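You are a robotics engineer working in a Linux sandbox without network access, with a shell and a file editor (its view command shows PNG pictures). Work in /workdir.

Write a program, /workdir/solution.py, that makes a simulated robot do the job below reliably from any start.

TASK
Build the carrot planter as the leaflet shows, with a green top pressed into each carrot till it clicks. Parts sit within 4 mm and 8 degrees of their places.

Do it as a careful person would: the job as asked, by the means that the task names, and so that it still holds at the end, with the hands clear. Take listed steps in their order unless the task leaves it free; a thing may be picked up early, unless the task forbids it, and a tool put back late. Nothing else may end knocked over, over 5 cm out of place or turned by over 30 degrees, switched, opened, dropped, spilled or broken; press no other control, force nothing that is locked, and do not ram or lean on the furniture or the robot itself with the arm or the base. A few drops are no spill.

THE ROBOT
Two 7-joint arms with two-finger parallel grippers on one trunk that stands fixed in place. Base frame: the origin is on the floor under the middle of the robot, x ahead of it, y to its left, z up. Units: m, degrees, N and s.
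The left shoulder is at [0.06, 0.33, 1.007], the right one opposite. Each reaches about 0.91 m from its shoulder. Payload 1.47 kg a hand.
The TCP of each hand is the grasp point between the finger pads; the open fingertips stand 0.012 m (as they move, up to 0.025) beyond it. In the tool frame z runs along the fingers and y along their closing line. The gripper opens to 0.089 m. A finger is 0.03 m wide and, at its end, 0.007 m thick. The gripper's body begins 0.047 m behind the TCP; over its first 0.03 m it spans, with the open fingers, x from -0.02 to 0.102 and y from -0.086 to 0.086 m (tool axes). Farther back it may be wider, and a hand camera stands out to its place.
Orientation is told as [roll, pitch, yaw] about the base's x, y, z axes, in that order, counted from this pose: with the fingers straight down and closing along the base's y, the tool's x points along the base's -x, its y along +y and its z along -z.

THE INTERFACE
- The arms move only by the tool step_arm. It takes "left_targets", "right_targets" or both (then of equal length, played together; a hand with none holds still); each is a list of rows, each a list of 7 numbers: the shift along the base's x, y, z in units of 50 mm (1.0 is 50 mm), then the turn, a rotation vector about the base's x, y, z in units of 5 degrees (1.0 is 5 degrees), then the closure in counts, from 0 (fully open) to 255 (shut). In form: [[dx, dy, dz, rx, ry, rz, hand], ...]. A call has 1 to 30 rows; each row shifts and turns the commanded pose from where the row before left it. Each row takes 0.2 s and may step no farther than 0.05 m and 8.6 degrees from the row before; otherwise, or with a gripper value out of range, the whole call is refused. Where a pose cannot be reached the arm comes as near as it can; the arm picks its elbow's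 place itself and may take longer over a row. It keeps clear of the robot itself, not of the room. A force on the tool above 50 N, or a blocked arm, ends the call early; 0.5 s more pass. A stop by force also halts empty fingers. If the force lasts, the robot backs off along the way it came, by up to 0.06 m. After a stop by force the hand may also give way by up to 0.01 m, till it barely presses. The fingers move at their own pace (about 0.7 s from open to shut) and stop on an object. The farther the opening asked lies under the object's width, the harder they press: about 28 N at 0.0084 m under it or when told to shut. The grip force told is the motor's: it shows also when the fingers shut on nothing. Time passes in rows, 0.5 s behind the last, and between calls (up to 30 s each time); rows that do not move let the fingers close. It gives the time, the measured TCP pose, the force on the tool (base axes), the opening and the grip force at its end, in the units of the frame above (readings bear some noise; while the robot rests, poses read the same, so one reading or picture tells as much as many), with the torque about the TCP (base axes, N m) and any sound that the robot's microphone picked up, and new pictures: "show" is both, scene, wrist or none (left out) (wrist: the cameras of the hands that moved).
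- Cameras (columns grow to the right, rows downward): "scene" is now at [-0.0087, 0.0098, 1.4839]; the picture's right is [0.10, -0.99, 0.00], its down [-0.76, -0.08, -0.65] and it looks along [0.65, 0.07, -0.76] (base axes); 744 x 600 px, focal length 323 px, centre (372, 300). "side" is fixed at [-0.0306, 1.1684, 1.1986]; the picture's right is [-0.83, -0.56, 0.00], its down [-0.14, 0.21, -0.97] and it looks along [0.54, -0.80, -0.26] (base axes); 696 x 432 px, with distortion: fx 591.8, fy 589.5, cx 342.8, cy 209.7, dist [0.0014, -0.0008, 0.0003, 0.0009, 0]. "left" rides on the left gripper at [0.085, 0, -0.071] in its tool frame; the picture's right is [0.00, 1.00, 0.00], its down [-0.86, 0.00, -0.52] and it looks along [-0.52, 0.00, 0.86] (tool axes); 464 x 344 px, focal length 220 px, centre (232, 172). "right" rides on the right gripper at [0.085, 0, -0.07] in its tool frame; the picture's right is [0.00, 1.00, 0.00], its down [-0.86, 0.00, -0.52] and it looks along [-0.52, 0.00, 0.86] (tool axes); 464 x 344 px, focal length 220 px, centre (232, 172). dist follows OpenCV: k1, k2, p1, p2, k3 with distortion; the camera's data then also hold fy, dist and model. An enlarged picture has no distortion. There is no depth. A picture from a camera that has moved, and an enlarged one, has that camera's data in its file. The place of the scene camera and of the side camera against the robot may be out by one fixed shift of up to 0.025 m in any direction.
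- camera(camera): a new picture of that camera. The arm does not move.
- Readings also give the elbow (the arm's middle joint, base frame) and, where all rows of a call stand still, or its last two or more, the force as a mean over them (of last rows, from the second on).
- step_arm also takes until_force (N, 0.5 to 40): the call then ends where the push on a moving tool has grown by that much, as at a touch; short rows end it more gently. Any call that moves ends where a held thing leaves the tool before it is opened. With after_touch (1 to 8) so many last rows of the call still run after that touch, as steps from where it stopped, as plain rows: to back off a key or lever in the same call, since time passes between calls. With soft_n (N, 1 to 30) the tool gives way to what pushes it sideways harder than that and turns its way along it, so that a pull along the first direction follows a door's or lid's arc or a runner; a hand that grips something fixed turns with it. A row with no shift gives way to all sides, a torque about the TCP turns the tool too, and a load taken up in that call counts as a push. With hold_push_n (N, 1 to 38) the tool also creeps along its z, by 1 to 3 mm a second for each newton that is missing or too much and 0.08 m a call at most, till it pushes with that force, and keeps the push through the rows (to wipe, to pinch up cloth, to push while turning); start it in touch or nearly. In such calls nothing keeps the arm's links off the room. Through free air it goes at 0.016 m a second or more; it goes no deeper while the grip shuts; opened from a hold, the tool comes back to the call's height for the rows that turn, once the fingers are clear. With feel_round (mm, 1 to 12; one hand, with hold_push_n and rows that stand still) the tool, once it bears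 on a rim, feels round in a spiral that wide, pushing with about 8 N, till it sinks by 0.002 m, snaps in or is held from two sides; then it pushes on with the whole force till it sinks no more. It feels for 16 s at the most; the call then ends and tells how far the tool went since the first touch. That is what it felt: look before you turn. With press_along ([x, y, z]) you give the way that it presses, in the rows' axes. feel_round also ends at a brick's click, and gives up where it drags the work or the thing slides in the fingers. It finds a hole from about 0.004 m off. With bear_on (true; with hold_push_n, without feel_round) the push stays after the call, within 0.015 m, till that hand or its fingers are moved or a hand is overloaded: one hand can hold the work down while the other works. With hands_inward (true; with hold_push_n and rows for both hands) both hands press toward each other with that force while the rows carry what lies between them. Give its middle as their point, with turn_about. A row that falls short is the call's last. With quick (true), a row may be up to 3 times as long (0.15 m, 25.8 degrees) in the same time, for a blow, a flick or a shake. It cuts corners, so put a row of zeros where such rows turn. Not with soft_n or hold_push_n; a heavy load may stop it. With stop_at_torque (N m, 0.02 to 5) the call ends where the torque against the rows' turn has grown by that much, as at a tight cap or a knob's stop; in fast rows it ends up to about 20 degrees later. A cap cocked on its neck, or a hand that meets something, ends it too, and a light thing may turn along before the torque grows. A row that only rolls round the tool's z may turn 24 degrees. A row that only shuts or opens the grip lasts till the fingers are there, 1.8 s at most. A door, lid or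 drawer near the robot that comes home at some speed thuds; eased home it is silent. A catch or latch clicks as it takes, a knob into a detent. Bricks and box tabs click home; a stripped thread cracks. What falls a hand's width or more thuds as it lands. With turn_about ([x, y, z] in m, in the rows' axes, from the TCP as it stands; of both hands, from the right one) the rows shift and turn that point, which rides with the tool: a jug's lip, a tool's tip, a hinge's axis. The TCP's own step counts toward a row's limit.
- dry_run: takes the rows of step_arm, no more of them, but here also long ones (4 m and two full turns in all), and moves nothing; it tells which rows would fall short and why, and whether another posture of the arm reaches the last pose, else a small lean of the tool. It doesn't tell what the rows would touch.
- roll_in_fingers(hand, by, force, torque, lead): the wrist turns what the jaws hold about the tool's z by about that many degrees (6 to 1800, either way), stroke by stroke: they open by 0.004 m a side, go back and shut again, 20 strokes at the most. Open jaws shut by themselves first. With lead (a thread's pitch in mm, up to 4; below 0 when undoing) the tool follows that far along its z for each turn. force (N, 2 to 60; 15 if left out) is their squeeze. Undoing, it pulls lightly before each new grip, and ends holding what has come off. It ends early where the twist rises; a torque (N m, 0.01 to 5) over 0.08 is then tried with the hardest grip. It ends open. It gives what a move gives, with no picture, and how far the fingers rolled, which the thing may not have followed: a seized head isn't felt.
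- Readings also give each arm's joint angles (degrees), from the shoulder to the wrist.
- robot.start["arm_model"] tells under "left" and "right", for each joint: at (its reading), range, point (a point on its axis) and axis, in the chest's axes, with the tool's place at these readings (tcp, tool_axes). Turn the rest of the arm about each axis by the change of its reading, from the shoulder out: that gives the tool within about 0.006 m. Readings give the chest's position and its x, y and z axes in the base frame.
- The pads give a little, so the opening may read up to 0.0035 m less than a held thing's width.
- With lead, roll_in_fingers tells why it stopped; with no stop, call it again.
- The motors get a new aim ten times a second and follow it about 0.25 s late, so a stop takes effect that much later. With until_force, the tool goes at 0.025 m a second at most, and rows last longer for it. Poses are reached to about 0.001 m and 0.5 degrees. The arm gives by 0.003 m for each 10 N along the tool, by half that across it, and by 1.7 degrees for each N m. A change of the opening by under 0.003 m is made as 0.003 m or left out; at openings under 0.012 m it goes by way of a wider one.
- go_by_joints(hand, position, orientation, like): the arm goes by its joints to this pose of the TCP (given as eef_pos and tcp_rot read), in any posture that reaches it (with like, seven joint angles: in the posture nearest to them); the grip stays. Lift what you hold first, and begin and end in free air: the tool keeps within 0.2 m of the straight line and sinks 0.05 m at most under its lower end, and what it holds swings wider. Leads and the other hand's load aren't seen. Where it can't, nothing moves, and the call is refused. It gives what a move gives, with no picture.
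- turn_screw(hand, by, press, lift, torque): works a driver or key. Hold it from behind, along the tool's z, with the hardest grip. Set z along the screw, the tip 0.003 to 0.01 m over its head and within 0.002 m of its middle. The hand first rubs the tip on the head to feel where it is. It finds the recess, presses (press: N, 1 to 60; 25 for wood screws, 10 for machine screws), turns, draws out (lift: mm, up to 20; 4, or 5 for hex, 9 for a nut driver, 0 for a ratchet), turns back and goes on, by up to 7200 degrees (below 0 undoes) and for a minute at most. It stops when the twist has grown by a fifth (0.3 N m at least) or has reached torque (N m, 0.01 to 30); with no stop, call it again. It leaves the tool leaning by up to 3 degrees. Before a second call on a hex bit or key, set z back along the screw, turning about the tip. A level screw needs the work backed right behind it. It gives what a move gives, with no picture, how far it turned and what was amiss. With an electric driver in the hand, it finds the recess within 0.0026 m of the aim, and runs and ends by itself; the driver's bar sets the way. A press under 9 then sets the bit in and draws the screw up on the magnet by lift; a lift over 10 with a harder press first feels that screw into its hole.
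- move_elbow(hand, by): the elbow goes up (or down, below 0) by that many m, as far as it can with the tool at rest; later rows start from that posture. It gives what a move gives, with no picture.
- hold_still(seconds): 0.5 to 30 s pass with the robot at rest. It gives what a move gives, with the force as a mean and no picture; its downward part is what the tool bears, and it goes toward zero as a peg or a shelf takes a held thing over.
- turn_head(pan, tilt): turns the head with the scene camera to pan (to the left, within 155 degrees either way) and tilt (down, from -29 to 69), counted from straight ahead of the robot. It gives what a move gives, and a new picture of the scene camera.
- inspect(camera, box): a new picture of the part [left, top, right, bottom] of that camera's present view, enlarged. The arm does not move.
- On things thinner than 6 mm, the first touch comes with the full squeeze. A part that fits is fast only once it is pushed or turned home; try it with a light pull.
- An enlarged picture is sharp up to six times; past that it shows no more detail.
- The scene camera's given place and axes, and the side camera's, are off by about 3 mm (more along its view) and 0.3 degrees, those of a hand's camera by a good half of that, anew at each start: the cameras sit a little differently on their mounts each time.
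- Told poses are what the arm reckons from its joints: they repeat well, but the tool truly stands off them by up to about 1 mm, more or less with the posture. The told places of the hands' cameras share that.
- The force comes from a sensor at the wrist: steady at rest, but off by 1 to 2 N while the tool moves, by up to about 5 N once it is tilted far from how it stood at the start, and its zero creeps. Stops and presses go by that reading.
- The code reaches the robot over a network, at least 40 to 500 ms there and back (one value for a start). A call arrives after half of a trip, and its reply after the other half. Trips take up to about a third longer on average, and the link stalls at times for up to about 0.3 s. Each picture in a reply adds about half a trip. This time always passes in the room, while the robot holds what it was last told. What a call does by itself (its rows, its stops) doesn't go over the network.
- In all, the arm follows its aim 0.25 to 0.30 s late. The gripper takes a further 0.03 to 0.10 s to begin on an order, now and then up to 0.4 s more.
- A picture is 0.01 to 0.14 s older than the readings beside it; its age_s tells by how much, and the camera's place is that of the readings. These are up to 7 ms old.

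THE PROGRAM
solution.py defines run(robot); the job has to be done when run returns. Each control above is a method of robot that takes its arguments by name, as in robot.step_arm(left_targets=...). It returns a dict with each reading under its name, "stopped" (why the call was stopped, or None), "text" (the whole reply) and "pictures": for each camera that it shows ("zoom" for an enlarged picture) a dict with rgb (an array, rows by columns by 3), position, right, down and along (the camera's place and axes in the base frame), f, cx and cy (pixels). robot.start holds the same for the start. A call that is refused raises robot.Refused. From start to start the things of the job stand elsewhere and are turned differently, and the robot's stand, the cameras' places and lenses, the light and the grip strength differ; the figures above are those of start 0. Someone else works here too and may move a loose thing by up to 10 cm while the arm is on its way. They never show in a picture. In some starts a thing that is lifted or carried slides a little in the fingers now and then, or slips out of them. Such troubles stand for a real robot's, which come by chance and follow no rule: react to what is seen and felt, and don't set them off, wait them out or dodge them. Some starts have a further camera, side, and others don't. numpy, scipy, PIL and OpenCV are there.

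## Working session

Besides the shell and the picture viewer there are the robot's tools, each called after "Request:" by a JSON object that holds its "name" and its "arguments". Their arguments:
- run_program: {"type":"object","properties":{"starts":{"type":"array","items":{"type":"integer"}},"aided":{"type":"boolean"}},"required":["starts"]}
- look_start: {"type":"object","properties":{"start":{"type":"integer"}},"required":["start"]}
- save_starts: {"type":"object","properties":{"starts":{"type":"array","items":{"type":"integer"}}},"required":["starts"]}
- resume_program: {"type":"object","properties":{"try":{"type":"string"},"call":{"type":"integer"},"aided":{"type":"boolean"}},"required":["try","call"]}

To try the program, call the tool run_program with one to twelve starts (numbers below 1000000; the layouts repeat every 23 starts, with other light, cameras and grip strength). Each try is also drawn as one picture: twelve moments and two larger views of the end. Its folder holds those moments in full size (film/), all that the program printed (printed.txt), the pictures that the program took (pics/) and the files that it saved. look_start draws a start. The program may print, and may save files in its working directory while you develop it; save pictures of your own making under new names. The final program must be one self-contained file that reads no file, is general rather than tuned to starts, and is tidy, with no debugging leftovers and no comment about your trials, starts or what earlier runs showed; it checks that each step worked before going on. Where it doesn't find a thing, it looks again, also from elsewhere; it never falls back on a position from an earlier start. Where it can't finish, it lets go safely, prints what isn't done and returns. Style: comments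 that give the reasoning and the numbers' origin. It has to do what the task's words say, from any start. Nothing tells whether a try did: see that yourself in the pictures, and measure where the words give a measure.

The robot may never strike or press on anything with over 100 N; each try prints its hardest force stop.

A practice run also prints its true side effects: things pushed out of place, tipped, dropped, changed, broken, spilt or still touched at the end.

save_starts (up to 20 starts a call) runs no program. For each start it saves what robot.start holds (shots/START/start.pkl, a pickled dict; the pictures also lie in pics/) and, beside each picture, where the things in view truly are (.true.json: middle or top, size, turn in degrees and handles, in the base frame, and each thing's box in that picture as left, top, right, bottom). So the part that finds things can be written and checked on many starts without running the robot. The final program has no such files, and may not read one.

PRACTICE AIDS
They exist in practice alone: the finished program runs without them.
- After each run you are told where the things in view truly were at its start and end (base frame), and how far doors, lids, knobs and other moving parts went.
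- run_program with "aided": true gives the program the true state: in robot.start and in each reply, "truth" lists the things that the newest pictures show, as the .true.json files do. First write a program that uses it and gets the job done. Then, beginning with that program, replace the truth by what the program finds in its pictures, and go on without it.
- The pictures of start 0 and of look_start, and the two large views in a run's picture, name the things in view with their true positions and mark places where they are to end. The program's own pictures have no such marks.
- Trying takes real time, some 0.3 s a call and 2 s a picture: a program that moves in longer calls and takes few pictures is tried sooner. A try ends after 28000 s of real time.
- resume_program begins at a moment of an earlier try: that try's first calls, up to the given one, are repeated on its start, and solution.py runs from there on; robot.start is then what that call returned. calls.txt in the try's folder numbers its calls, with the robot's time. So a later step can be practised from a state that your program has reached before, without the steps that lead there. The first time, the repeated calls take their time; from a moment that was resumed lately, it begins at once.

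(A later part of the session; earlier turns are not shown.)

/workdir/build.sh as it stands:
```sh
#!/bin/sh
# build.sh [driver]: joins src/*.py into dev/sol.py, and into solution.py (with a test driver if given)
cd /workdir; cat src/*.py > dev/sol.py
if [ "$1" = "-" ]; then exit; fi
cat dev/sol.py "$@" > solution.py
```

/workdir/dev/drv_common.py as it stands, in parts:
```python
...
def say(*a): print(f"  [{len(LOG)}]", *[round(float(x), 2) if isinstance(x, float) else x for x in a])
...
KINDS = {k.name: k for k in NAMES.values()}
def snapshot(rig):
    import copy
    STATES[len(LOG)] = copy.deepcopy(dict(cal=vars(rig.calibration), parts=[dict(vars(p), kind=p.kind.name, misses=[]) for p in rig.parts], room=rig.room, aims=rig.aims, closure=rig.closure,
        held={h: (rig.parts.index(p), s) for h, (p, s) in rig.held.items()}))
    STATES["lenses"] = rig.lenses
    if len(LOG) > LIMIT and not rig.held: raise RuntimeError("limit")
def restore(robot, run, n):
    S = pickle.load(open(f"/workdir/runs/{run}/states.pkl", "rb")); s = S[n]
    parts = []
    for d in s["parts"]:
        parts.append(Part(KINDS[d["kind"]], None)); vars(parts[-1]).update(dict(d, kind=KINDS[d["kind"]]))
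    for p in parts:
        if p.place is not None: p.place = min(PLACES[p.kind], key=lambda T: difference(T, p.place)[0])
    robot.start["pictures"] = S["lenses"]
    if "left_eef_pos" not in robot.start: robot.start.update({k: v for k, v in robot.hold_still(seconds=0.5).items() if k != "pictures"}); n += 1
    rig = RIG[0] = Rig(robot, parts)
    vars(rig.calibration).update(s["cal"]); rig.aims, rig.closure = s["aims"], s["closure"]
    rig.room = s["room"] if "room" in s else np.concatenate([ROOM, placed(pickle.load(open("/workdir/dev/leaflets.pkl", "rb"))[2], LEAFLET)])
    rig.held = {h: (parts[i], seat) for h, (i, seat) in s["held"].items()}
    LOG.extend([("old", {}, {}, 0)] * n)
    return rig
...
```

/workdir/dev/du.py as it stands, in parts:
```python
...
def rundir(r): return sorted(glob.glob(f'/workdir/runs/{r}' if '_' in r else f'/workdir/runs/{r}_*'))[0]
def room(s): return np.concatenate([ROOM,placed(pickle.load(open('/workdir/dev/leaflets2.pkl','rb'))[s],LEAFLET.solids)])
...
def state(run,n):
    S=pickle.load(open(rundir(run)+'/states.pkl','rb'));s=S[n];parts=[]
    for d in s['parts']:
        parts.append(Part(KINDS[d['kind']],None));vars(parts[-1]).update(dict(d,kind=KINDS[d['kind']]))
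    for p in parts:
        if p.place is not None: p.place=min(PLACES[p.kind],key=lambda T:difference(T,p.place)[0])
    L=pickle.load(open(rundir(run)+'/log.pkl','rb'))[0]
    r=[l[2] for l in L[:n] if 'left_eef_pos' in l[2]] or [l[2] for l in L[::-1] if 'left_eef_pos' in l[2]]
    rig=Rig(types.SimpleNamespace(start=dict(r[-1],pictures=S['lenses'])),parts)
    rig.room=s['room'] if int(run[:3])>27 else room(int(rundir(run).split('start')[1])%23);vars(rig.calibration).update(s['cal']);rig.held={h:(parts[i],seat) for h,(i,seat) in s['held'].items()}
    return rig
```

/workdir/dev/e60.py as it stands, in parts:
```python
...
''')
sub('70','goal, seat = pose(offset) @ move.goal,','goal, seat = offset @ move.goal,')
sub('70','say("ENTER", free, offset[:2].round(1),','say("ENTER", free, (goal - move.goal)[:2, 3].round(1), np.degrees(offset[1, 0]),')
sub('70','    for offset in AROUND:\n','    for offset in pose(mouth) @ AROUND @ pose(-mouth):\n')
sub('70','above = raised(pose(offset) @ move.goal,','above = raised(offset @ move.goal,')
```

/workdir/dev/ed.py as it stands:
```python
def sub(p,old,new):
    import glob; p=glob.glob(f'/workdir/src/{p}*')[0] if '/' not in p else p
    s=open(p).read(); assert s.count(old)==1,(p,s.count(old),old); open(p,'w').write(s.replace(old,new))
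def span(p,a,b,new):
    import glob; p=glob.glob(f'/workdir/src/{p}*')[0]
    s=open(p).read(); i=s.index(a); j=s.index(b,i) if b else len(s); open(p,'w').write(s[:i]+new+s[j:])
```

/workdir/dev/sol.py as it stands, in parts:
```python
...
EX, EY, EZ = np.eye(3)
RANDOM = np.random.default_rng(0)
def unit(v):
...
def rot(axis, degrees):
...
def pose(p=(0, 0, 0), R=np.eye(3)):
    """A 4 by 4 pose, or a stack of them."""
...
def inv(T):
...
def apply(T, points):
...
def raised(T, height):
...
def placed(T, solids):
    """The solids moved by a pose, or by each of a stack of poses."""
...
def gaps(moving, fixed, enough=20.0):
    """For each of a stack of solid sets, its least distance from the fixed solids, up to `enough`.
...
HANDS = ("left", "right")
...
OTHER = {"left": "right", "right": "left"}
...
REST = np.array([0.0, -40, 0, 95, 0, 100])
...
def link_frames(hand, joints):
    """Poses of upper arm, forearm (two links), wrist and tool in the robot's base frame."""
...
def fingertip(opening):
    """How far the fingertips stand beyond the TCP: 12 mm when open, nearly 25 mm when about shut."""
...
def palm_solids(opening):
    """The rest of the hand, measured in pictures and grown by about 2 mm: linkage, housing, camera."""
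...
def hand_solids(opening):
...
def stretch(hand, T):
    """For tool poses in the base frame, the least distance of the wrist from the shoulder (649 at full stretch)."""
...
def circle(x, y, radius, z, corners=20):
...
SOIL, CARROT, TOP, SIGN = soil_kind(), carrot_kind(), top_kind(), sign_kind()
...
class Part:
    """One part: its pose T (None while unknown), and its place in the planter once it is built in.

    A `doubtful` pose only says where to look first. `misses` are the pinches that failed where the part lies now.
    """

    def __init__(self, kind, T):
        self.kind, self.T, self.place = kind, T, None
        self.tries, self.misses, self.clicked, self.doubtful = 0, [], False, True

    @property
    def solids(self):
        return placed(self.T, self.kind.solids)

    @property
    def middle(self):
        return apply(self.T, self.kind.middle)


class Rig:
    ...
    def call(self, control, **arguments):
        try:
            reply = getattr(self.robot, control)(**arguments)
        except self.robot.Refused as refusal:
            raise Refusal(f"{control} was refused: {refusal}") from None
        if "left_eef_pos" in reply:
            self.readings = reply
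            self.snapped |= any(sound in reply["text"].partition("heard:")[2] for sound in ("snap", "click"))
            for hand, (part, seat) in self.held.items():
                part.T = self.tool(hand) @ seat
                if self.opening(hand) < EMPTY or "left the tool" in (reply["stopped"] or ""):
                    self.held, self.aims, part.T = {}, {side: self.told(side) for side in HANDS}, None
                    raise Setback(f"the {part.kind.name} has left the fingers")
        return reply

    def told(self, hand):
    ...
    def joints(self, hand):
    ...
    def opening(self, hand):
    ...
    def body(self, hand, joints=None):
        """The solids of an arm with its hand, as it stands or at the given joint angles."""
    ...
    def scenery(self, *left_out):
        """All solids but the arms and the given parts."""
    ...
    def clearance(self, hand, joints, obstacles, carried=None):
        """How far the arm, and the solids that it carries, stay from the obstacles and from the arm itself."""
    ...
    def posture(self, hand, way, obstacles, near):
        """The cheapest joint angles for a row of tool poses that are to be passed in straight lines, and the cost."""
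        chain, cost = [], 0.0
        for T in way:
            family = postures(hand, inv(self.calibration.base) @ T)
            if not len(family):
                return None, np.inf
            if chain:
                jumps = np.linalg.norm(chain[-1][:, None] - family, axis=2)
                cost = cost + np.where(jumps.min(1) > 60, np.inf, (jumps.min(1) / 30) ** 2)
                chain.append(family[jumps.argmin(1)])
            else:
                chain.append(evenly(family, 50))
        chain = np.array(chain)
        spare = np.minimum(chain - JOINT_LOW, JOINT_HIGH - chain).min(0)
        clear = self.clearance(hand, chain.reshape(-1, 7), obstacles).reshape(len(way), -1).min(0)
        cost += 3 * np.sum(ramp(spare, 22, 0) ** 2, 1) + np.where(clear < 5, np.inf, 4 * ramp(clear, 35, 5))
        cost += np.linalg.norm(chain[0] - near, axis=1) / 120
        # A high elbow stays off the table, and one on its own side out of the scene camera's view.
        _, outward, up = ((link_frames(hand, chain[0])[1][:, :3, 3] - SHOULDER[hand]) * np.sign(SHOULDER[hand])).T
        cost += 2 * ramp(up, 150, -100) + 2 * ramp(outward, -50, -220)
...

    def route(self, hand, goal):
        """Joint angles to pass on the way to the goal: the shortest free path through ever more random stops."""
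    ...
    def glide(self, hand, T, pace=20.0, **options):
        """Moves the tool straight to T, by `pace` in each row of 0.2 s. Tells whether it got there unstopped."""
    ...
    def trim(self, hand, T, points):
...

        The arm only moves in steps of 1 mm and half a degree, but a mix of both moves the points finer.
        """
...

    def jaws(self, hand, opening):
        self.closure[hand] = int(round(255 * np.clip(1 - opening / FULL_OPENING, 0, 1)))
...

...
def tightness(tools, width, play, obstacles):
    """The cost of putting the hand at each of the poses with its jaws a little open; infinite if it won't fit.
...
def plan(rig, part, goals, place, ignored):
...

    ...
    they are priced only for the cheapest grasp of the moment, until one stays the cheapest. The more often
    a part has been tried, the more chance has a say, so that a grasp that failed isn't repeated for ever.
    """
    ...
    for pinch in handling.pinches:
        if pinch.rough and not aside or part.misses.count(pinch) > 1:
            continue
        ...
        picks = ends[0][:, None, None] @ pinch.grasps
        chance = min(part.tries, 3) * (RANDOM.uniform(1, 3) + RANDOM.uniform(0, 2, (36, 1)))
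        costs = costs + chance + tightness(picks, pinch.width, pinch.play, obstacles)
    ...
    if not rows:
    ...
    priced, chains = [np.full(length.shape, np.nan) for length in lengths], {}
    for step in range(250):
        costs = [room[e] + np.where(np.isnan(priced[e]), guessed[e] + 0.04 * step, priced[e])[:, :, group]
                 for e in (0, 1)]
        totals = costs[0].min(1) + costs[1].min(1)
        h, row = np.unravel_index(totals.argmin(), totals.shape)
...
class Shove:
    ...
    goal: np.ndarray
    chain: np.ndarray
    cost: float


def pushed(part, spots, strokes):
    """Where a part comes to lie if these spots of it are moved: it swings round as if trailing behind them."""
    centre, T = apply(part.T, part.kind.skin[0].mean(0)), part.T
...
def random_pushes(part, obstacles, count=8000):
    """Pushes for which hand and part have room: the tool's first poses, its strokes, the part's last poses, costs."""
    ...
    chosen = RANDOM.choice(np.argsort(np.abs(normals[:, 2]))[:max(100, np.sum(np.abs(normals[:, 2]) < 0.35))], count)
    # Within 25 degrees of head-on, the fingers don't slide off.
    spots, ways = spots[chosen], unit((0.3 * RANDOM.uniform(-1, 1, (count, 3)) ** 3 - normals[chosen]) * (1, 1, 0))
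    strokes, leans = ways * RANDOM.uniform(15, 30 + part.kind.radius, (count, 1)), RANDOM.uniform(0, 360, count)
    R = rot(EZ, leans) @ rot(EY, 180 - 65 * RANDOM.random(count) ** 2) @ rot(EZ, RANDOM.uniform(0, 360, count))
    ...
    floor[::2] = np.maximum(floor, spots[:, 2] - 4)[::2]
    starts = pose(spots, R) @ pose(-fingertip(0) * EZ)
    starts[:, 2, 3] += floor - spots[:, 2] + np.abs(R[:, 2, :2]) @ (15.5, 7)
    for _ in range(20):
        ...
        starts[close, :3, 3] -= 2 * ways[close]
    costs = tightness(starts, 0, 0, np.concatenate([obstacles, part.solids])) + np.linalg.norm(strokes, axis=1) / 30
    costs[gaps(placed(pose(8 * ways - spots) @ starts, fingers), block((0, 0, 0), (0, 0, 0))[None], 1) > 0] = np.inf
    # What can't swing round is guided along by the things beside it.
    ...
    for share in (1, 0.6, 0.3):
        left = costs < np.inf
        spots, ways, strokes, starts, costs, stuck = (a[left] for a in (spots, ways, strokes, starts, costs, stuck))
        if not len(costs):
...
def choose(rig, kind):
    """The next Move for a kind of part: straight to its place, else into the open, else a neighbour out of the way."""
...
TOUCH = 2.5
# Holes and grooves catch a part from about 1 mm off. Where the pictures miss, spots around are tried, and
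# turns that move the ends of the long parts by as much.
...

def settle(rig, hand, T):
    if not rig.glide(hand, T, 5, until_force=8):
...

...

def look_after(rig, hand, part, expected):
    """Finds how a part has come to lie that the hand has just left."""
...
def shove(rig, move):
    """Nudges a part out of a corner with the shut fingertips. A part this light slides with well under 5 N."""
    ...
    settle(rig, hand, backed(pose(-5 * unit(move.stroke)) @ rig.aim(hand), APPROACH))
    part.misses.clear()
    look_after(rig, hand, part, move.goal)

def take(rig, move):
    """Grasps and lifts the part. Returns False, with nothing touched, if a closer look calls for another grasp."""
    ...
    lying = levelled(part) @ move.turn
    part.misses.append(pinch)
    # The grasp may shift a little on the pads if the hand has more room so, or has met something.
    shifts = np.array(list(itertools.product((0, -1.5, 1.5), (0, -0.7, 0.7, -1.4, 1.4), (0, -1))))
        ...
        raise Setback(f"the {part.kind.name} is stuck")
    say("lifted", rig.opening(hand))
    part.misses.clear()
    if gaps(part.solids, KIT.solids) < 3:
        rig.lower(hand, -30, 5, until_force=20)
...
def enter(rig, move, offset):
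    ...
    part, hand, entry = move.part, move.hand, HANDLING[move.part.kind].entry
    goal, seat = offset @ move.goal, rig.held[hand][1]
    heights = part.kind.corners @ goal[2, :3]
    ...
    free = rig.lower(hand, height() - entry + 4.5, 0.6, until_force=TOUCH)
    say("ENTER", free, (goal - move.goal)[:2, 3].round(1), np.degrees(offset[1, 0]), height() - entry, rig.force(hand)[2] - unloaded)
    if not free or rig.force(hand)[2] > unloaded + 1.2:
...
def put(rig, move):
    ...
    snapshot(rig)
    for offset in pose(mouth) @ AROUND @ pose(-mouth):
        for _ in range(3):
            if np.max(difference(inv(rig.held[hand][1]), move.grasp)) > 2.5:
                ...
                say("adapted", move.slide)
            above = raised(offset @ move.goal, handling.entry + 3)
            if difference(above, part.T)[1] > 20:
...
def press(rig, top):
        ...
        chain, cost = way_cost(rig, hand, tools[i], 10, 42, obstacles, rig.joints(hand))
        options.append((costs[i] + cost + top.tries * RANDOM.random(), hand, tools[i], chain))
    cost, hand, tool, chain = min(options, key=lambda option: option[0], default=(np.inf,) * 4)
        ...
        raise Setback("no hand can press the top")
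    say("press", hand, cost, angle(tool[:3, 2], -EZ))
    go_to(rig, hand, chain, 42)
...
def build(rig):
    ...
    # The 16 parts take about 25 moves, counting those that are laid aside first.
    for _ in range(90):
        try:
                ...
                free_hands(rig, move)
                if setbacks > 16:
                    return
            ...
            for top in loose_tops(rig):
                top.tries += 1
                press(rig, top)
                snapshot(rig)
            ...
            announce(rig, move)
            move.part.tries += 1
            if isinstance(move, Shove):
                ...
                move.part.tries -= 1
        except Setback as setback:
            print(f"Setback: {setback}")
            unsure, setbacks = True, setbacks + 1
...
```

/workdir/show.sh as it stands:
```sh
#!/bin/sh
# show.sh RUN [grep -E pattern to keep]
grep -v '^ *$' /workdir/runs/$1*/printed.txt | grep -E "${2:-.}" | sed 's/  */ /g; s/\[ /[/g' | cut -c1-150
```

```bash
cd /workdir/dev && cat > e61.py <<'E'
from ed import *
span('70','# Holes and grooves catch','def settle','''# Holes and grooves catch a part from just under 1 mm off. A miss is mostly due to the arm's scatter, so the
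# middle is tried several times, and only then spots around it.
AROUND = np.vstack([np.zeros((5, 3)), circle(0, 0, 0.8, 0, 6)[[0, 3, 1, 4, 2, 5]], circle(0, 0, 1.8, 0, 12)[1::2]])


''')
sub('70','goal, seat = offset @ move.goal,','goal, seat = pose(offset) @ move.goal,')
sub('70','say("ENTER", free, (goal - move.goal)[:2, 3].round(1), np.degrees(offset[1, 0]),','say("ENTER", free, offset[:2].round(1),')
sub('70','    for offset in pose(mouth) @ AROUND @ pose(-mouth):\n','    for offset in AROUND:\n')
sub('70','above = raised(offset @ move.goal,','above = raised(pose(offset) @ move.goal,')
span('50','        The arm only moves in steps','    def jaws','''        The arm only moves in steps of about 1 mm and half a degree, but a mix of both moves the points finer.
        """
        turns = Rotation.from_rotvec(list(itertools.product((0, -0.5, 0.5, -1, 1), repeat=3)), degrees=True)
        for _ in range(3):
            now, goal, aim = self.told(hand), inv(self.calibration.base) @ T, self.aims[hand]
            misses = apply(goal, points) - now[:3, 3] - points @ now[:3, :3].T @ turns.inv().as_matrix()
            shifts = np.round(misses.mean(1))
            slants = np.degrees((turns * Rotation.from_matrix(now[:3, :3] @ goal[:3, :3].T)).magnitude())
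            costs = np.linalg.norm((misses - shifts[:, None]) * (1, 1, 0.3), axis=2).max(1) + 0.15 * slants
            best = costs.argmin()
            if costs[0] < costs[best] + 0.15 and not shifts[0, :2].any():
                break
            aim = pose(aim[:3, 3] + shifts[best], turns[best].as_matrix() @ aim[:3, :3])
            self.glide(hand, self.calibration.base @ aim)

''')
E
python e61.py; cd ..; ./build.sh -; cat src/20_arm.py; cd dev; cat > c52.py <<'E'
from du import *
import sol
rig=state('029_start52',344)
for i in range(4):
    m=choose(rig,CARROT); print(m.hand,m.part.middle,m.cost); ch=np.vstack(m.chains); print(ch[0],rig.joints('left'),rig.joints('right'))
    h=m.hand; print('other',rig.clearance(h,ch,rig.body(OTHER[h]),hand_solids(40)),'scenery',rig.clearance(h,ch,rig.scenery(),hand_solids(40)))
    t=time.time();print(rig.route(h,ch[0]),time.time()-t)
E
python c52.py
```

```text
# ----------------------------------------------------------------------------------------------------------
# The robot's arms and grippers
# ----------------------------------------------------------------------------------------------------------

HANDS = ("left", "right")
CAMERAS = ("scene",) + HANDS
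OTHER = {"left": "right", "right": "left"}
FINGERS_DOWN = np.diag([-1.0, 1.0, -1.0])

# The chain of robot.start["arm_model"], turned back to all joints at zero: the axes alternate between z and
# y, and the left arm counts its z joints the other way round.
SHOULDER = {"left": np.array([60.0, 330, 1007]), "right": np.array([60.0, -330, 1007])}
MIRROR = {"left": np.array([-1.0, 1, -1, 1, -1, 1, -1]), "right": np.ones(7)}
UPPER_ARM, FOREARM, WRIST = np.array([[52.5, 0, 293], [-77.5, 0, 342.5], [-76, 0, 246.9]])
# Its joint ranges, with elbow and wrist cut short of where the arm folds onto itself.
JOINT_LOW = np.array([-175.0, -116, -175, 23, -175, -95, -175])
JOINT_HIGH = np.array([175.0, 118, 175, 168, 175, 135, 175])
REST = np.array([0.0, -40, 0, 95, 0, 100])

# Capsules (two ends, radius) that cover the right arm's links as pictures show them, in the frames that
# link_frames gives. The left arm is its mirror image.
CAPSULES = [
    [((0, 0, 90), (0, 0, 190), 56), ((0, 10, 190), (20, 50, 245), 50), ((20, 50, 245), (52, 45, 293), 52)],
    [((0, 0, 0), (0, -50, 0), 54), ((0, -58, 0), (-77, -58, 60), 42), ((-77, -35, 75), (-77, 0, 130), 48)],
    [((0, 0, -220), (0, 0, -130), 45), ((0, -10, -130), (0, -45, -70), 44), ((0, -45, -70), (0, -52, 3), 46)],
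    [((0, 0, 0), (-76, 0, -10), 46), ((-76, 0, -10), (-76, 0, 60), 44), ((0, 0, 0), (-60, 0, 40), 42)]]
LINKS = {hand: [np.array([rod(np.multiply(a, (1, side, 1)), np.multiply(b, (1, side, 1)), r) for a, b, r in link])
                for link in CAPSULES] for hand, side in (("left", -1), ("right", 1))}
# The deck, the mast with the head, and the columns that the shoulders stand on.
TRUNK = np.array([box((-400, 175), (-450, 450), (0, 745)), rod((-70, 0, 750), (-70, 0, 1480), 95)])
COLUMN = {hand: rod(at - 260 * EZ, at, 80)[None] for hand, at in SHOULDER.items()}

CAMERA_ON_HAND = pose((85, 0, -70.5), axes((-0.515, 0, 0.857), EY))
FULL_OPENING, EMPTY = 88.8, 1.0


def spin(axis, radians):
    c, s = np.cos(radians), np.sin(radians)
    R = np.zeros(np.shape(radians) + (3, 3))
    i, j = (axis + 1) % 3, (axis + 2) % 3
    R[..., axis, axis], R[..., i, i], R[..., j, j], R[..., i, j], R[..., j, i] = 1, c, c, -s, s
    return R


def link_frames(hand, joints):
    """Poses of upper arm, forearm (two links), wrist and tool in the robot's base frame."""
    q = np.moveaxis(np.radians(joints * MIRROR[hand]), -1, 0)
    R3 = spin(2, q[0]) @ spin(1, q[1]) @ spin(2, q[2])
    R4 = R3 @ spin(1, q[3])
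    R5 = R4 @ spin(2, q[4])
    R6 = R5 @ spin(1, q[5])
    elbow = SHOULDER[hand] + R3 @ UPPER_ARM
    wrist = elbow + R4 @ FOREARM
    frames = np.tile(np.eye(4), (5, *q[0].shape, 1, 1))
    frames[..., :3, :3] = R3, R4, R5, R6, R6 @ spin(2, q[6] + np.pi)
    frames[..., :3, 3] = 0 * elbow + SHOULDER[hand], elbow, wrist, wrist, wrist + R6 @ WRIST
    return frames


def postures(hand, T):
    """Joint angles that put the tool at T (base frame): one family, sampled over the last joint.

    The last joint fixes the wrist's place and so the elbow's bend; the elbow then has to swing round the
    line from shoulder to wrist until the forearm is square to the wrist's hinge.
    """
    q7 = np.radians(np.arange(-172, 172, 0.75))
    R6 = T[:3, :3] @ spin(2, np.pi - q7)
    line = T[:3, 3] - R6 @ WRIST - SHOULDER[hand]
    length = np.linalg.norm(line, axis=1)
    foot = (UPPER_ARM @ UPPER_ARM - FOREARM @ FOREARM + length ** 2) / (2 * length)
    height = np.sqrt(np.maximum(UPPER_ARM @ UPPER_ARM - foot ** 2, 0))
    rise = np.arctan2(height, foot) + np.arctan2(UPPER_ARM[0], UPPER_ARM[2])
    fall = np.arctan2(height, length - foot) - np.arctan2(FOREARM[0], FOREARM[2])
    line = unit(line)
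    along = np.sum(line * R6[:, :, 1], 1)
    across = R6[:, :, 1] - along[:, None] * line
    cos = along / np.tan(fall) / np.maximum(np.linalg.norm(across, axis=1), 1e-9)
    k = np.repeat(np.flatnonzero((height > 0) & (np.abs(cos) <= 1)), 2)
    sin = np.sqrt(1 - cos[k] ** 2) * np.resize([1, -1], len(k))
    line, across, rise, fall, R6 = line[k], unit(across[k]), rise[k, None], fall[k, None], R6[k]
    out = cos[k, None] * across + sin[:, None] * np.cross(line, across)
    a3, a5 = np.cos(rise) * line + np.sin(rise) * out, np.cos(fall) * line - np.sin(fall) * out
    a4, a6, a7 = np.cross(out, line), R6[:, :, 1], R6[:, :, 2]
    q1 = np.arctan2(a3[:, 1], a3[:, 0])

    def turn(a, b, about):
        return np.arctan2(np.sum(np.cross(a, b) * about, 1), np.sum(a * b, 1))

    q = np.degrees(np.column_stack([q1, np.arccos(np.clip(a3[:, 2], -1, 1)), turn(spin(2, q1) @ EY, a4, a3),
                                    rise + fall, turn(a4, a6, a5), turn(a5, a7, a6), q7[k]]))
    q = np.vstack([q, q * [1, -1, 1, 1, 1, 1, 1] + [180, 0, 180, 0, 0, 0, 0]])
    q = (q * MIRROR[hand] + 180) % 360 - 180
    return q[np.all((q > JOINT_LOW + 3) & (q < JOINT_HIGH - 3), 1)]


def knuckle_swing(opening):
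    """Each finger rides on 55 mm links that stand at 40.15 degrees to the tool's z when fully open."""
    return 40.15 - np.degrees(np.arcsin((opening / 2 - 8.95) / 55))


def fingertip(opening):
    """How far the fingertips stand beyond the TCP: 12 mm when open, nearly 25 mm when about shut."""
    return 55 * np.cos(np.radians(40.15 - knuckle_swing(opening))) - 30


def finger_solids(opening):
    """A 7 mm plate carries the pad; from 9 mm behind the tip a narrower rib makes the finger 14 mm thick."""
    y, z = opening / 2, fingertip(opening)
    one = np.array([box((-15.5, 15.5), (y, y + 7), (z - 40, z)), box((-9.5, 9.5), (y + 7, y + 14), (z - 42, z - 8.5))])
    return np.concatenate([one, placed(pose(R=rot(EZ, 180)), one)])


def palm_solids(opening):
    """The rest of the hand, measured in pictures and grown by about 2 mm: linkage, housing, camera."""
    y, z = opening / 2, fingertip(opening)
    inner, outer = (0, y + 11.5, z - 45), (0, y + 26, z - 61)
    knee = np.array([0, 35, -91]) + rot(EX, knuckle_swing(opening)) @ [0, 45, 24]
    linkage = np.array([rod(inner, outer, 7, 5), rod(inner, (0, 20, -76), 7, 9),
                        rod(outer, knee, 8, 1), rod(knee, (0, 35, -91), 8, 1)])
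    housing = [block((2, 0, -68), (23, 45, 15), 8), block((0, 0, -115), (22, 33, 22), 18),
               block((-46, 0, -100), (11, 17, 19), 2), rod((0, 0, -140), (0, 0, -175), 41),
               rod((0, 45, -165), (0, -45, -165), 13), rod((85, 0, -88), (38, 0, -122), 9),
               block((91, 0, -81), (12, 13, 12), 2, CAMERA_ON_HAND[:3, :3])]
    return np.concatenate([linkage, placed(pose(R=rot(EZ, 180)), linkage), housing])


def hand_solids(opening):
    return np.concatenate([finger_solids(opening), palm_solids(opening)])


def arm_solids(hand, frames):
    return np.concatenate([placed(frame, link) for frame, link in zip(frames, LINKS[hand])], -3)


def stretch(hand, T):
    """For tool poses in the base frame, the least distance of the wrist from the shoulder (649 at full stretch)."""
    line = T[..., :3, 3] - WRIST[2] * T[..., :3, 2] - SHOULDER[hand]
    along = np.sum(line * T[..., :3, 2], -1)
    return np.hypot(along, np.sqrt(np.sum(line ** 2, -1) - along ** 2 + 1e-6) + WRIST[0])


right [-192.98  374.72   13.15] 17.860680014268056
[  55.98   47.48   32.98   96.86 -103.91   59.5   125.  ] [ -1.8 -40.    0.7  95.    0.8 100.   89. ] [ -1.6 -39.8   0.4  95.    0.9 100.1  89.3]
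other [-28.4  -27.55 -27.54  30.    30.    30.  ] scenery [30.    0.76 26.41 22.34  4.23 30.  ]
None 0.0039103031158447266
right [-192.98  374.72   13.15] 14.974771044455267
[  55.98   47.48   32.98   96.86 -103.91   59.5   125.  ] [ -1.8 -40.    0.7  95.    0.8 100.   89. ] [ -1.6 -39.8   0.4  95.    0.9 100.1  89.3]
other [-28.4  -27.55 -27.54  30.    30.    30.  ] scenery [30.    0.76 26.41 22.34  4.23 30.  ]
None 0.003851652145385742
right [-192.98  374.72   13.15] 16.26828606683179
[  55.98   47.48   32.98   96.86 -103.91   59.5   125.  ] [ -1.8 -40.    0.7  95.    0.8 100.   89. ] [ -1.6 -39.8   0.4  95.    0.9 100.1  89.3]
other [-28.4  -27.55 -27.54  30.    30.    30.  ] scenery [30.    0.76 26.41 22.34  4.23 30.  ]
None 0.0039212703704833984
right [-192.98  374.72   13.15] 16.14577085423651
[ 45.72  51.57  42.35  81.74 -66.59  55.32 -94.75] [ -1.8 -40.    0.7  95.    0.8 100.   89. ] [ -1.6 -39.8   0.4  95.    0.9 100.1  89.3]
other [16.33 24.76 30.   30.   30.   30.  ] scenery [30.    2.   29.7  30.    1.67 30.  ]
[[ 45.72  51.57  42.35  81.74 -66.59  55.32 -94.75]] 0.0184018611907959
```

```bash
cd /workdir/dev && cat > c53.py <<'E'
from du import *
rig=state('029_start52',344)
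q=np.array([55.98,47.48,32.98,96.86,-103.91,59.5,125.]); Bi=inv(rig.calibration.base)
A=rig.body('right',q);B=rig.body('left')
G=np.array([[gaps(a[None],b[None],60) for b in B] for a in A])
for i,j in zip(*np.nonzero(G<10)): print(i,j,G[i,j].round(),apply(Bi,A[i][:3,3]),apply(Bi,B[j][:3,3]))
print(link_frames('left',rig.joints('left'))[:,:3,3]); print(link_frames('right',q)[:,:3,3])
E
python c53.py
```

```text
9 12 -18.0 [113.47 203.01 965.77] [ 60. 330. 877.]
10 12 -18.0 [111.09 236.45 930.84] [ 60. 330. 877.]
11 12 -1.0 [137.23 207.26 955.45] [ 60. 330. 877.]
26 12 -1.0 [190.48 274.98 870.51] [ 60. 330. 877.]
28 12 -7.0 [158.91 259.66 894.5 ] [ 60. 330. 877.]
29 12 -15.0 [153.34 256.96 898.73] [ 60. 330. 877.]
[[  60.    330.   1007.  ]
 [ -88.03  324.71 1265.19]
 [ 148.08  327.87 1525.11]
 [ 148.08  327.87 1525.11]
 [ 321.28  329.62 1333.46]]
[[  60.   -330.   1007.  ]
 [ 173.79 -110.35 1172.56]
 [ 141.85  182.19  980.95]
 [ 141.85  182.19  980.95]
 [ 275.88  316.44  805.61]]
```

```bash
cd /workdir/dev && cat > e62.py <<'E'
from ed import *
sub('50','''A `doubtful` pose only says where to look first. `misses` are the pinches that failed where the part lies now.''',
'''A `doubtful` pose only says where to look first. `tries` lists the hand and the pinch of each attempt since the
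    part came to lie where it does.''')
sub('50','''self.tries, self.misses, self.clicked, self.doubtful = 0, [], False, True''','''self.tries, self.clicked, self.doubtful = [], False, True''')
sub('50','''                    self.held, self.aims, part.T = {}, {side: self.told(side) for side in HANDS}, None
''','''                    self.held, self.aims, part.T, part.tries = {}, {side: self.told(side) for side in HANDS}, None, []
''')
sub('50','''        clear = self.clearance(hand, chain.reshape(-1, 7), obstacles)''','''        obstacles = np.concatenate([obstacles, self.body(OTHER[hand], np.append(REST, 0))])
        clear = self.clearance(hand, chain.reshape(-1, 7), obstacles)''')
sub('60',''' or part.misses.count(pinch) > 1:''',':')
sub('60','min(part.tries, 3)','min(len(part.tries), 3)')
sub('60','''a part has been tried, the more chance has a say, so that a grasp that failed isn't repeated for ever.''',
'''a part has been tried, the more chance has a say, and a pinch that has failed twice with one hand is barred.''')
sub('60','''    for step in range(250):
''','''    barred = np.array([[part.tries.count((hand, row[0])) > 1 for row in rows] for hand in HANDS])
    for step in range(250):
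''')
sub('60','totals = costs[0].min(1) + costs[1].min(1)','totals = np.where(barred, np.inf, costs[0].min(1) + costs[1].min(1))')
sub('60','''    chain: np.ndarray
    cost: float


def pushed''','''    chain: np.ndarray
    cost: float
    pinch = None


def pushed''')
sub('70','''    part.misses.clear()
    look_after''','    look_after')
sub('70','''    part.misses.append(pinch)
''','')
sub('70','''    say("lifted", rig.opening(hand))
    part.misses.clear()
''','''    say("lifted", rig.opening(hand))
''')
sub('70','part.misses.clear()','part.tries.clear()')
sub('70','top.tries * RANDOM.random()','len(top.tries) * RANDOM.random()')
sub('70','''                top.tries += 1
''','')
sub('70','''    say("press", hand''','''    top.tries.append((hand, None))
    say("press", hand''')
span('70','            move.part.tries += 1','        except Setback as setback:\n            print(f"Setback','''            move.part.tries.append((move.hand, move.pinch))
            if isinstance(move, Shove):
                shove(rig, move)
            elif take(rig, move):
                (lay if move.place is None else put)(rig, move)
            else:
                continue
            move.part.tries.clear()
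''')
sub('70','setbacks > 16','setbacks > 24')
sub('70','range(90)','range(100)')
sub('/workdir/dev/drv_common.py','misses=[]','tries=[]')
sub('/workdir/dev/drv_common.py','dict(d, kind=KINDS[d["kind"]])','dict(d, kind=KINDS[d["kind"]], tries=[])')
sub('/workdir/dev/du.py',"dict(d,kind=KINDS[d['kind']])","dict(d,kind=KINDS[d['kind']],tries=[])")
E
python e62.py; cd ..; ./build.sh -; cd dev; python c52.py | grep -v "^\[ "; cd ..; ./show.sh 029_start53 "." | awk '/^459 top/,/^555/' | cut -c1-150 | head -20;  ./show.sh 029_start53 "." | awk '/^649 /,/^666/' | cut -c1-250; cd dev; python calls.py 029_start53 652 660 | cut -c1-200;  python calls.py 029_start53 468 474 | cut -c1-200
```

```text
left [-192.98  374.72   13.15] 15.485544964879775
other [30. 30. 30. 30. 30. 30.] scenery [30.    2.78 30.   21.96  1.18 30.  ]
[[ 84.29 -64.49 -68.77 158.08 -67.16  88.62 -92.  ]] 0.015193700790405273
left [-192.98  374.72   13.15] 15.485544964879775
other [30. 30. 30. 30. 30. 30.] scenery [30.    2.78 30.   21.96  1.18 30.  ]
[[ 84.29 -64.49 -68.77 158.08 -67.16  88.62 -92.  ]] 0.012230157852172852
left [-192.98  374.72   13.15] 15.485544964879775
other [30. 30. 30. 30. 30. 30.] scenery [30.    2.78 30.   21.96  1.18 30.  ]
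[[ 84.29 -64.49 -68.77 158.08 -67.16  88.62 -92.  ]] 0.01130056381225586
left [-192.98  374.72   13.15] 15.485544964879775
other [30. 30. 30. 30. 30. 30.] scenery [30.    2.78 30.   21.96  1.18 30.  ]
[[ 84.29 -64.49 -68.77 158.08 -67.16  88.62 -92.  ]] 0.011839628219604492
459 top [122. -293. -2.] r w32 d3.5 o-6 tilt 7>100 az30 slide 0 cost 11.8 744.6
 [465] seen 2v 85/88 top [93.3 -301.3 -0.2] tilt 93.2 share 0.90 moved [0.2 -0.1 0.1] [0.5 0.3 0.3] err [0.25 0.32 -0.34] 93
 [468] short by [0.1 0.4 -0.7] [-0.6 0. 0.1] [0. 0. 0.]
 [469] gripped 31.5 32 [-1.1 -1. 2.3]
 [470] lifted 31.5
REFUSED 473 the top has left the fingers
Setback: the top has left the fingers
501 top [80. -352. 6.] r w32 d3.5 o-6 tilt 7>90 az45 slide 0 cost 12.7 806.2
 [505] seen 2v 94/94 top [83. -322. 7.8] tilt 93.5 share 0.92 moved [0.4 -0.1 -0.3] [-0.4 -0.2 -0.6] err [-0.14 -0.38 -0.5 ] 93
 [508] short by [-0.2 0.1 0.2] [-0.6 0. 0.4] [0. 0. 0.]
 [509] gripped 31.9 32 [-0.7 0. 1.4]
 [510] lifted 31.9
 [522] in hand 3v 1 top [0.9 -62.9 136.3] tilt 1.3 share 0.75 moved [0.6 1.1 0. ] [1.1 -0.5 -2.4] err [0.08 -0.27 -0.08] 1
 [522] crown [0.6 -63.9 108.6] 0.81
 [522] adapted 0.0
 [526] in hand 3v 1 top [0.1 -64.1 112.2] tilt 0.5 share 0.78 moved [-0.7 -0.7 0.3] [-0.4 0.5 -0.2] err [-0.25 0.32 -0.11] 1
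 [526] crown [0.6 -64. 108.2] 0.91
 [528] ENTER True [0. 0.] 0.0 -3.96 0.1
 [530] down 1.95 0.0 [0.9 -1.3 0.7]
 [535] seen 3v 36/112 top [0.9 -64. 99.7] tilt 0.5 share 0.92 moved [0.3 -0. 1.5] [-0.4 0.3 -0.4] err [-0.43 0.43 0.38] 1
649 ASIDE top [2. -288. 6.] r w3 d3.0 o-11 tilt 3>3 az23 slide 0 cost 14.6 1042.2
 [653] seen 2v 94/95 top [-20.9 -269.2 7.7] tilt 93.5 share 0.89 moved [0.3 -0.4 0.1] [1.4 -0.5 0.2] err [0.39 0.26 -0.6 ] 93
 [656] short by [-0.1 -0.1 -1.6] [-0.3 -0.3 0.8] [0. 0. 0.]
STOP 657 step_arm stopped in row 1 (right hand): the force on the tool passed its limit at 50 N (the readings are from after the stop); the commanded 
 [657] gripped 2.9 3 [0.1 0.3 0.5]
 [658] lifted 2.9
 [666] laid top [-123.1 -168.2 7.5] tilt 93.0 share 1.00 moved [0. 0. 0.] [0. 0. 0.] err [-0.67 0.55 -0.55] 93
 [666] off [0.7 179.8]
666 top [-150. -180. 6.] l w32 d3.5 o0 tilt 3>90 az-45 slide 0 cost 11.4 1073.2
654 step r t1051.0 at [ -2.2 -270.7 64.6] n6 ask [ -0.3 0.2 -25. ] [0.3 0.4 0.3] got [ -0. -0.4 -24.8] [0. 0.5 0.6] until=8 F[-0. -0.1 0.2] o11.2
655 step r t1052.1 at [ -3.4 -269.9 57. ] n2 ask [-0.4 0.3 -8. ] [0. 0. 0.] got [-1.2 0.8 -7.6] [0. 0. 0.] until=8 F[ 0.1 -0. 0.2] o11.2
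656 step r t1055.8 at [ -3.9 -269.2 36.4] n14 ask [ -1. 0.9 -22. ] [0. 0. 0.] got [ -0.5 0.8 -20.6] [-0. -0. -0.1] until=2.5 F[-0.3 -0.3 0.8] o11.2 STOP
657 step r t1056.9 at [ -3.8 -269.7 36.8] n1 ask [0. 0. 0.] [0. 0. 0.] got [ 0.1 -0.5 0.4] [ 0.6 0.1 -0. ] F[0.1 0.3 0.5] o2.9 STOP
658 step r t1059.6 at [ -4.1 -269.5 85.6] n10 ask [-0.1 0. 48.4] [0. 0. 0.] got [-0.3 0.1 48.8] [-0.1 -0.1 -0. ] until=20 F[-0.4 0.1 0.1] o2.9
659 go_b r t1062.2 at [ -74.1 -210.9 87.7] q [ 9. 18. 7. 118. -1. 44. 36.] dq 0.5 F[-0.2 0. 0.2] o2.9
660 go_b r t1064.2 at [-130.2 -183. 85.5] q [ 15. 10. 7. 130. -2. 37. 90.] dq 2.7 F[-0.2 0.2 0.1] o2.9
468 step r t760.0 at [ 139.9 -288.8 19.6] n14 ask [ 2.5 0.7 -21.8] [0. 0. 0.] got [ 2.4 0.4 -22.2] [0. 0. 0.] until=2.5 F[-0.6 0. 0.1] o38.0
469 step r t762.0 at [ 140.1 -288.4 19.9] n1 ask [0. 0. 0.] [0. 0. 0.] got [0.2 0.4 0.3] [-0.1 -0. -0.1] F[-1.1 -1. 2.3] o31.5
470 step r t764.7 at [ 139.9 -287.9 68.6] n10 ask [ 0. 0. 50.] [0. 0. 0.] got [-0.3 0.5 48.7] [0.1 0. 0.1] until=20 F[-0.3 0.1 -0.1] o31.5
471 go_b r t766.5 at [ 139.4 -288.3 130.3] q [-10. 61. 28. 43. -11. 77. 3.] dq 1.2 F[-0. -0.2 -0.2] o31.5
472 go_b r t769.0 at [ 97.7 -206.3 178.5] q [-11. 45. 21. 68. 24. 68. 56.] dq 0.4 F[ 0.8 -0.6 -0.1] o31.5
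474 step r t771.9 at [ 82.9 -199.7 209. ] n1 ask [0. 0. 0.] [0. 0. 0.] got [-14.8 6.7 30.5] [ 13.9 29.4 -40.5] F[ 1.4 -1. -0.4] o6.1
```

View /workdir/runs/029_start53/film.png

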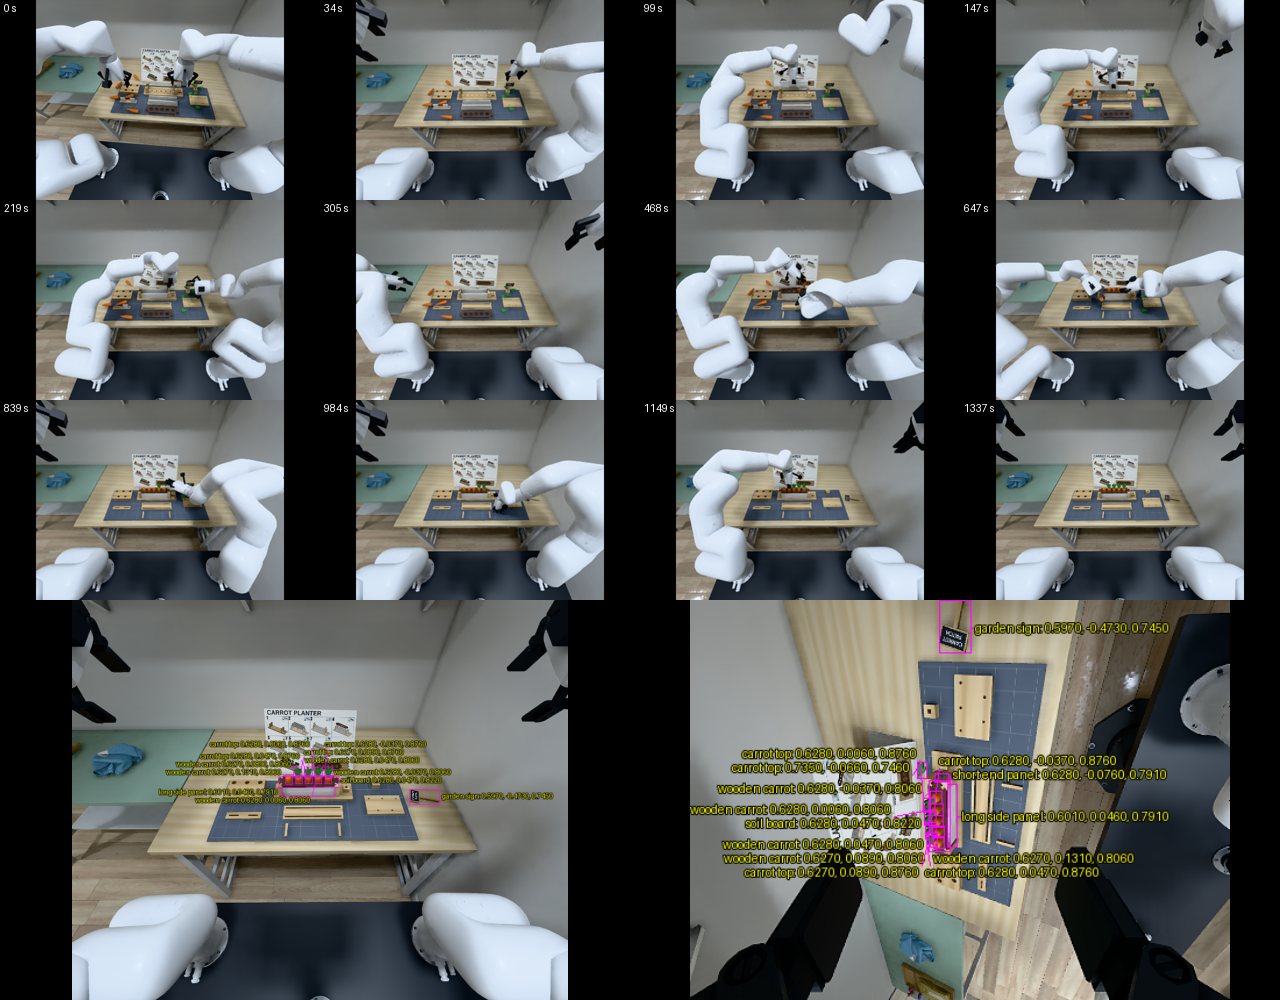

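```bash
cd /workdir/dev && cat > c54.py <<'E'
from du import *
S=pickle.load(open(rundir('029_start53')+'/states.pkl','rb')); ns=sorted(k for k in S if k!='lenses'); print(ns[-8:])
for n in [501]+ns[-5:]:
    rig=state('029_start53',n); print(n,[(p.middle.round(),p.T[:3,2].round(2)) if p.T is not None else None for p in rig.parts if p.kind is TOP and p.place is None])
print(rig.room[4:,:3,3],rig.room[4,:3,:3])
E
python c54.py; cat c43.py
```

```text
[666, 688, 700, 722, 747, 772, 800, 824]
501 [(array([107., -93.,  -2.]), array([-0.35, -0.93, -0.05])), (array([  -4., -242.,    6.]), array([-0.44,  0.9 , -0.05])), (array([   2., -288.,    6.]), array([ 0.77, -0.63, -0.05])), (array([  80., -352.,    6.]), array([-0.07, -1.  , -0.07]))]
722 [(array([107., -93.,  -2.]), array([-0.35, -0.93, -0.05]))]
747 [(array([106., -94.,  -2.]), array([-0.35, -0.93, -0.05]))]
772 [(array([107., -93.,  -2.]), array([-0.35, -0.93, -0.05]))]
800 [(array([108., -92.,  -4.]), array([-0.35, -0.94, -0.01]))]
824 [(array([107., -93.,  -2.]), array([-0.35, -0.93, -0.05]))]
[[205.51  16.52 125.41]
 [217.56  15.92  -8.5 ]
 [261.01  13.76  67.  ]] [[ 0.86  0.05  0.5 ]
 [-0.04  1.   -0.02]
 [-0.5   0.    0.87]]
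# plans drop cases: c43.py a KIND
from c9 import *
import os
from c23 import draw
def cases(name): return [c for k in os.environ.get('SET','12') for c in pickle.load(open(f'drops{k}.pkl','rb')) if c[1]==name]
def case_rig(c):
    s,name,i,parts,built=c; rig=fake(LAY[s][0],parts,room(s))
    for p,b in zip(rig.parts,built):
        if b: p.place=min(PLACES[p.kind],key=lambda T:difference(T,p.T)[0])
    part=rig.parts[i]
    return rig,part
if __name__=='__main__':
 for name in sys.argv[2:]:
  ims=[]
  for k,c in enumerate(cases(name)):
    if os.environ.get('ONLY') and str(k) not in os.environ['ONLY'].split(','): continue
    rig,part=case_rig(c); kind=part.kind
    # the others of its kind go in first, if they can
    for q in rig.parts:
        if q.kind is kind and q is not part and q.place is None:
            pl=open_places(rig)[0][1]
            if gaps(placed(pl,kind.solids),part.solids)>0 and gaps(q.solids,part.solids)>19: q.T=q.place=pl
    im=draw([(p.kind.name,p.T) for p in rig.parts],rig.room,k,-260,100,-420,420,.4); out=[]; t=time.time(); z=part.middle.round(); up=part.T[2,:3].round(1)
    for step in range(6):
        m=choose(rig,kind)
        if not m: out.append('FAIL');break
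        out.append(f'sh{m.stroke[:2].round()}' if isinstance(m,Shove) else f"{'*'*(m.place is None)}{m.part.kind.name[0]}{m.pinch.width:.0f}:{m.cost:.0f}")
        m.part.T=m.goal
        if not isinstance(m,Shove) and m.place is not None:
            m.part.T=m.part.place=m.place
            if m.part is part: break
    else: out.append('LOOP')
    bad=out[-1] in('FAIL','LOOP')
    print(f"{k}:"+(f"L{c[0]}{z}{up}" if bad else ''),*out,end=' | ',flush=True)
    if bad: ims.append(im)
  print()
  if ims:
    ims+=[ims[0]*0]*(-len(ims)%3); cv2.imwrite(f'/tmp/f_{name[:3]}.png',np.vstack([np.hstack(ims[i:i+3]) for i in range(0,len(ims),3)])[...,::-1])
```

```bash
cd /workdir/dev && cat > e63.py <<'E'
from ed import *
sub('60','''    starts = pose(spots, R) @ pose(-fingertip(0) * EZ)
''','''    # Any bit of the fingers' width may do the pushing.
    starts = pose(spots + RANDOM.uniform(-14, 14, (count, 1)) * R[:, :, 0] * (1, 1, 0), R) @ pose(-fingertip(0) * EZ)
''')
E
python e63.py; cd ..; ./build.sh -; cd dev; cat > c55.py <<'E'
from du import *
rig=state('029_start53',722); part=[p for p in rig.parts if p.kind is TOP and p.place is None][0]
print('gap to leaflet',[gaps(part.solids,s[None],50) for s in rig.room[4:]], apply(part.T,TOP.corners)[:,0].max())
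T0=part.T
for rep in range(3):
  part.T=T0
  for step in range(6):
    P=random_pushes(part,rig.scenery(part))
    if P: 
        ok=P[3]<np.inf; print('pushes',ok.sum(),np.sort(stretch('right',inv(rig.calibration.base)@P[0][ok]))[:5],end=' ')
    t=time.time(); m=choose(rig,TOP)
    if not m: print('FAIL');break
    print(f'sh{m.stroke[:2].round()} lean {m.start[:3,2].round(2)}' if isinstance(m,Shove) else f"{'*'*(m.place is None)}{m.part.kind.name[0]}{m.pinch.width:.0f}:{m.cost:.0f}",round(time.time()-t))
    m.part.T=m.goal
    if not isinstance(m,Shove): break
E
python c55.py
```

```text
gap to leaflet [array(-1.03), array(1.75), array(50.)] 120.57803667839114
FAIL
FAIL
sh[ 3. 39.] lean [ 0.02 -0.02 -1.  ] 13
FAIL
```

```bash
cd /workdir/dev && cat > e64.py <<'E'
from ed import *
span('60','''    # Any bit of the fingers' width''','''    starts[:, 2, 3] +=''','''    # Any bit of the fingertips, 31 by 14 mm, may do the pushing.
    aside = np.einsum("nij,nj->ni", R[:, :, :2], RANDOM.uniform(-1, 1, (count, 2)) * (14, 6)) * (1, 1, 0)
    starts = pose(spots + aside, R) @ pose(-fingertip(0) * EZ)
''')
E
python e64.py; cd ..; ./build.sh -; cd dev; cat > c56.py <<'E'
from du import *
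import sol,inspect
src=inspect.getsource(sol.random_pushes)
src=src.replace("    costs[gaps(placed(pose(8","    dn=ways[:,1]<-0.6;print('down',dn.sum(),'room',(costs[dn]<np.inf).sum(),'fing',(gaps(placed(starts[dn],fingers),obstacles,3)>0.5).sum(),'palm',(gaps(placed(starts[dn],palm_solids(0)),obstacles,3)>2).sum(),'reach',(stretch('right',inv(rig.calibration.base)@starts[dn&(costs<np.inf)])<640).sum())\n    costs[gaps(placed(pose(8")
src=src.replace("        left = costs < np.inf\n","        left = costs < np.inf; print(share,left.sum(),(left&(ways[:,1]<-.6)).sum())\n")
exec(src)
rig=state('029_start53',722); part=[p for p in rig.parts if p.kind is TOP and p.place is None][0]
random_pushes(part,rig.scenery(part),30000)
E
python c56.py
```

```text
down 6297 room 158 fing 1275 palm 511 reach 60
1 39 22
0.6 2 0
0.3 2 0
```

```bash
cd /workdir/dev && sed -i 's/^exec(src)/src=src.replace("        costs[stuck.all(1)] = np.inf\\n","        if share==1: print(np.column_stack([spots,strokes[:,:2],stuck,costs,starts[:,:3,2],starts[:,:2,0],stretch(\\"right\\",inv(rig.calibration.base)@starts)])[ways[:,1]<-.6][:14].round(1))\\n        costs[stuck.all(1)] = np.inf\\n")\nexec(src)/' c56.py; python c56.py
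```

```text
down 6297 room 158 fing 1275 palm 511 reach 60
1 39 22
[[107.5 -75.6  -0.3  21.2 -25.1   1.    1.    inf   0.    0.   -1.   -0.1   1.  636.4]
 [103.8 -78.8   0.3  12.6 -27.7   1.    1.    inf  -0.2   0.   -1.   -0.9   0.4 688. ]
 [103.8 -78.7   0.4  25.7 -28.5   1.    1.    inf  -0.   -0.   -1.    0.   -1.  652.9]
 [103.8 -78.7   0.5  24.  -30.7   1.    1.    inf  -0.2   0.1  -1.   -0.7   0.6 671. ]
 [107.  -76.   -0.2  33.  -39.4   1.    1.    inf  -0.   -0.3  -1.   -0.6  -0.8 695.6]
 [115.1 -64.   -0.9  16.9 -41.4   1.    1.    inf   0.1  -0.1  -1.    0.5  -0.8 658.1]
 [107.5 -75.7   1.3  22.3 -26.2   1.    1.    inf   0.1  -0.1  -1.    0.   -1.  637.2]
 [106.4 -76.5   0.2  15.  -17.3   1.    1.    inf   0.   -0.   -1.   -0.    1.  647. ]
 [107.  -76.   -0.2  42.8 -32.7   1.    1.    inf   0.    0.1  -1.    0.2   1.  636.1]
 [106.4 -76.6   2.4  20.2 -21.    1.    1.    inf  -0.   -0.1  -1.   -0.6  -0.8 662.7]
 [106.3 -76.7   2.8  16.5 -13.9   1.    1.    inf   0.1   0.1  -1.   -0.6  -0.8 616.2]
 [106.6 -76.2  -4.1  26.5 -28.    1.    1.    inf   0.    0.   -1.    0.1   1.  642.9]
 [103.1 -79.1  -5.2  25.9 -32.4   1.    1.    inf  -0.    0.1  -1.   -0.1   1.  648.3]
 [105.5 -77.4   1.2  15.1 -17.9   1.    1.    inf  -0.    0.   -1.   -0.2  -1.  656.6]]
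0.6 2 0
0.3 2 0
```

```bash
cd /workdir/dev && cat > e65.py <<'E'
from ed import *
span('60','''    # Within 25 degrees of head-on''','''    strokes, leans =''','''    # Beyond 25 degrees from head-on the fingers may slide off, so such pushes are a last resort.
    skews = 60 * RANDOM.uniform(-1, 1, count) * RANDOM.random(count)
    spots, ways = spots[chosen], np.einsum("nij,nj->ni", rot(EZ, skews), unit(-normals[chosen] * (1, 1, 0)))
''')
sub('60','''    costs = tightness(starts, 0, 0, np.concatenate([obstacles, part.solids])) + np.linalg.norm(strokes, axis=1) / 30
''','''    costs = np.linalg.norm(strokes, axis=1) / 30 + (skews / 15) ** 2
    costs += tightness(starts, 0, 0, np.concatenate([obstacles, part.solids]))
''')
E
python e65.py; cd ..; ./build.sh -; cd dev; python c55.py
```

```text
gap to leaflet [array(-1.03), array(1.75), array(50.)] 120.57803667839114
sh[ 3. 44.] lean [-0.    0.03 -1.  ] 12
FAIL
FAIL
FAIL
```

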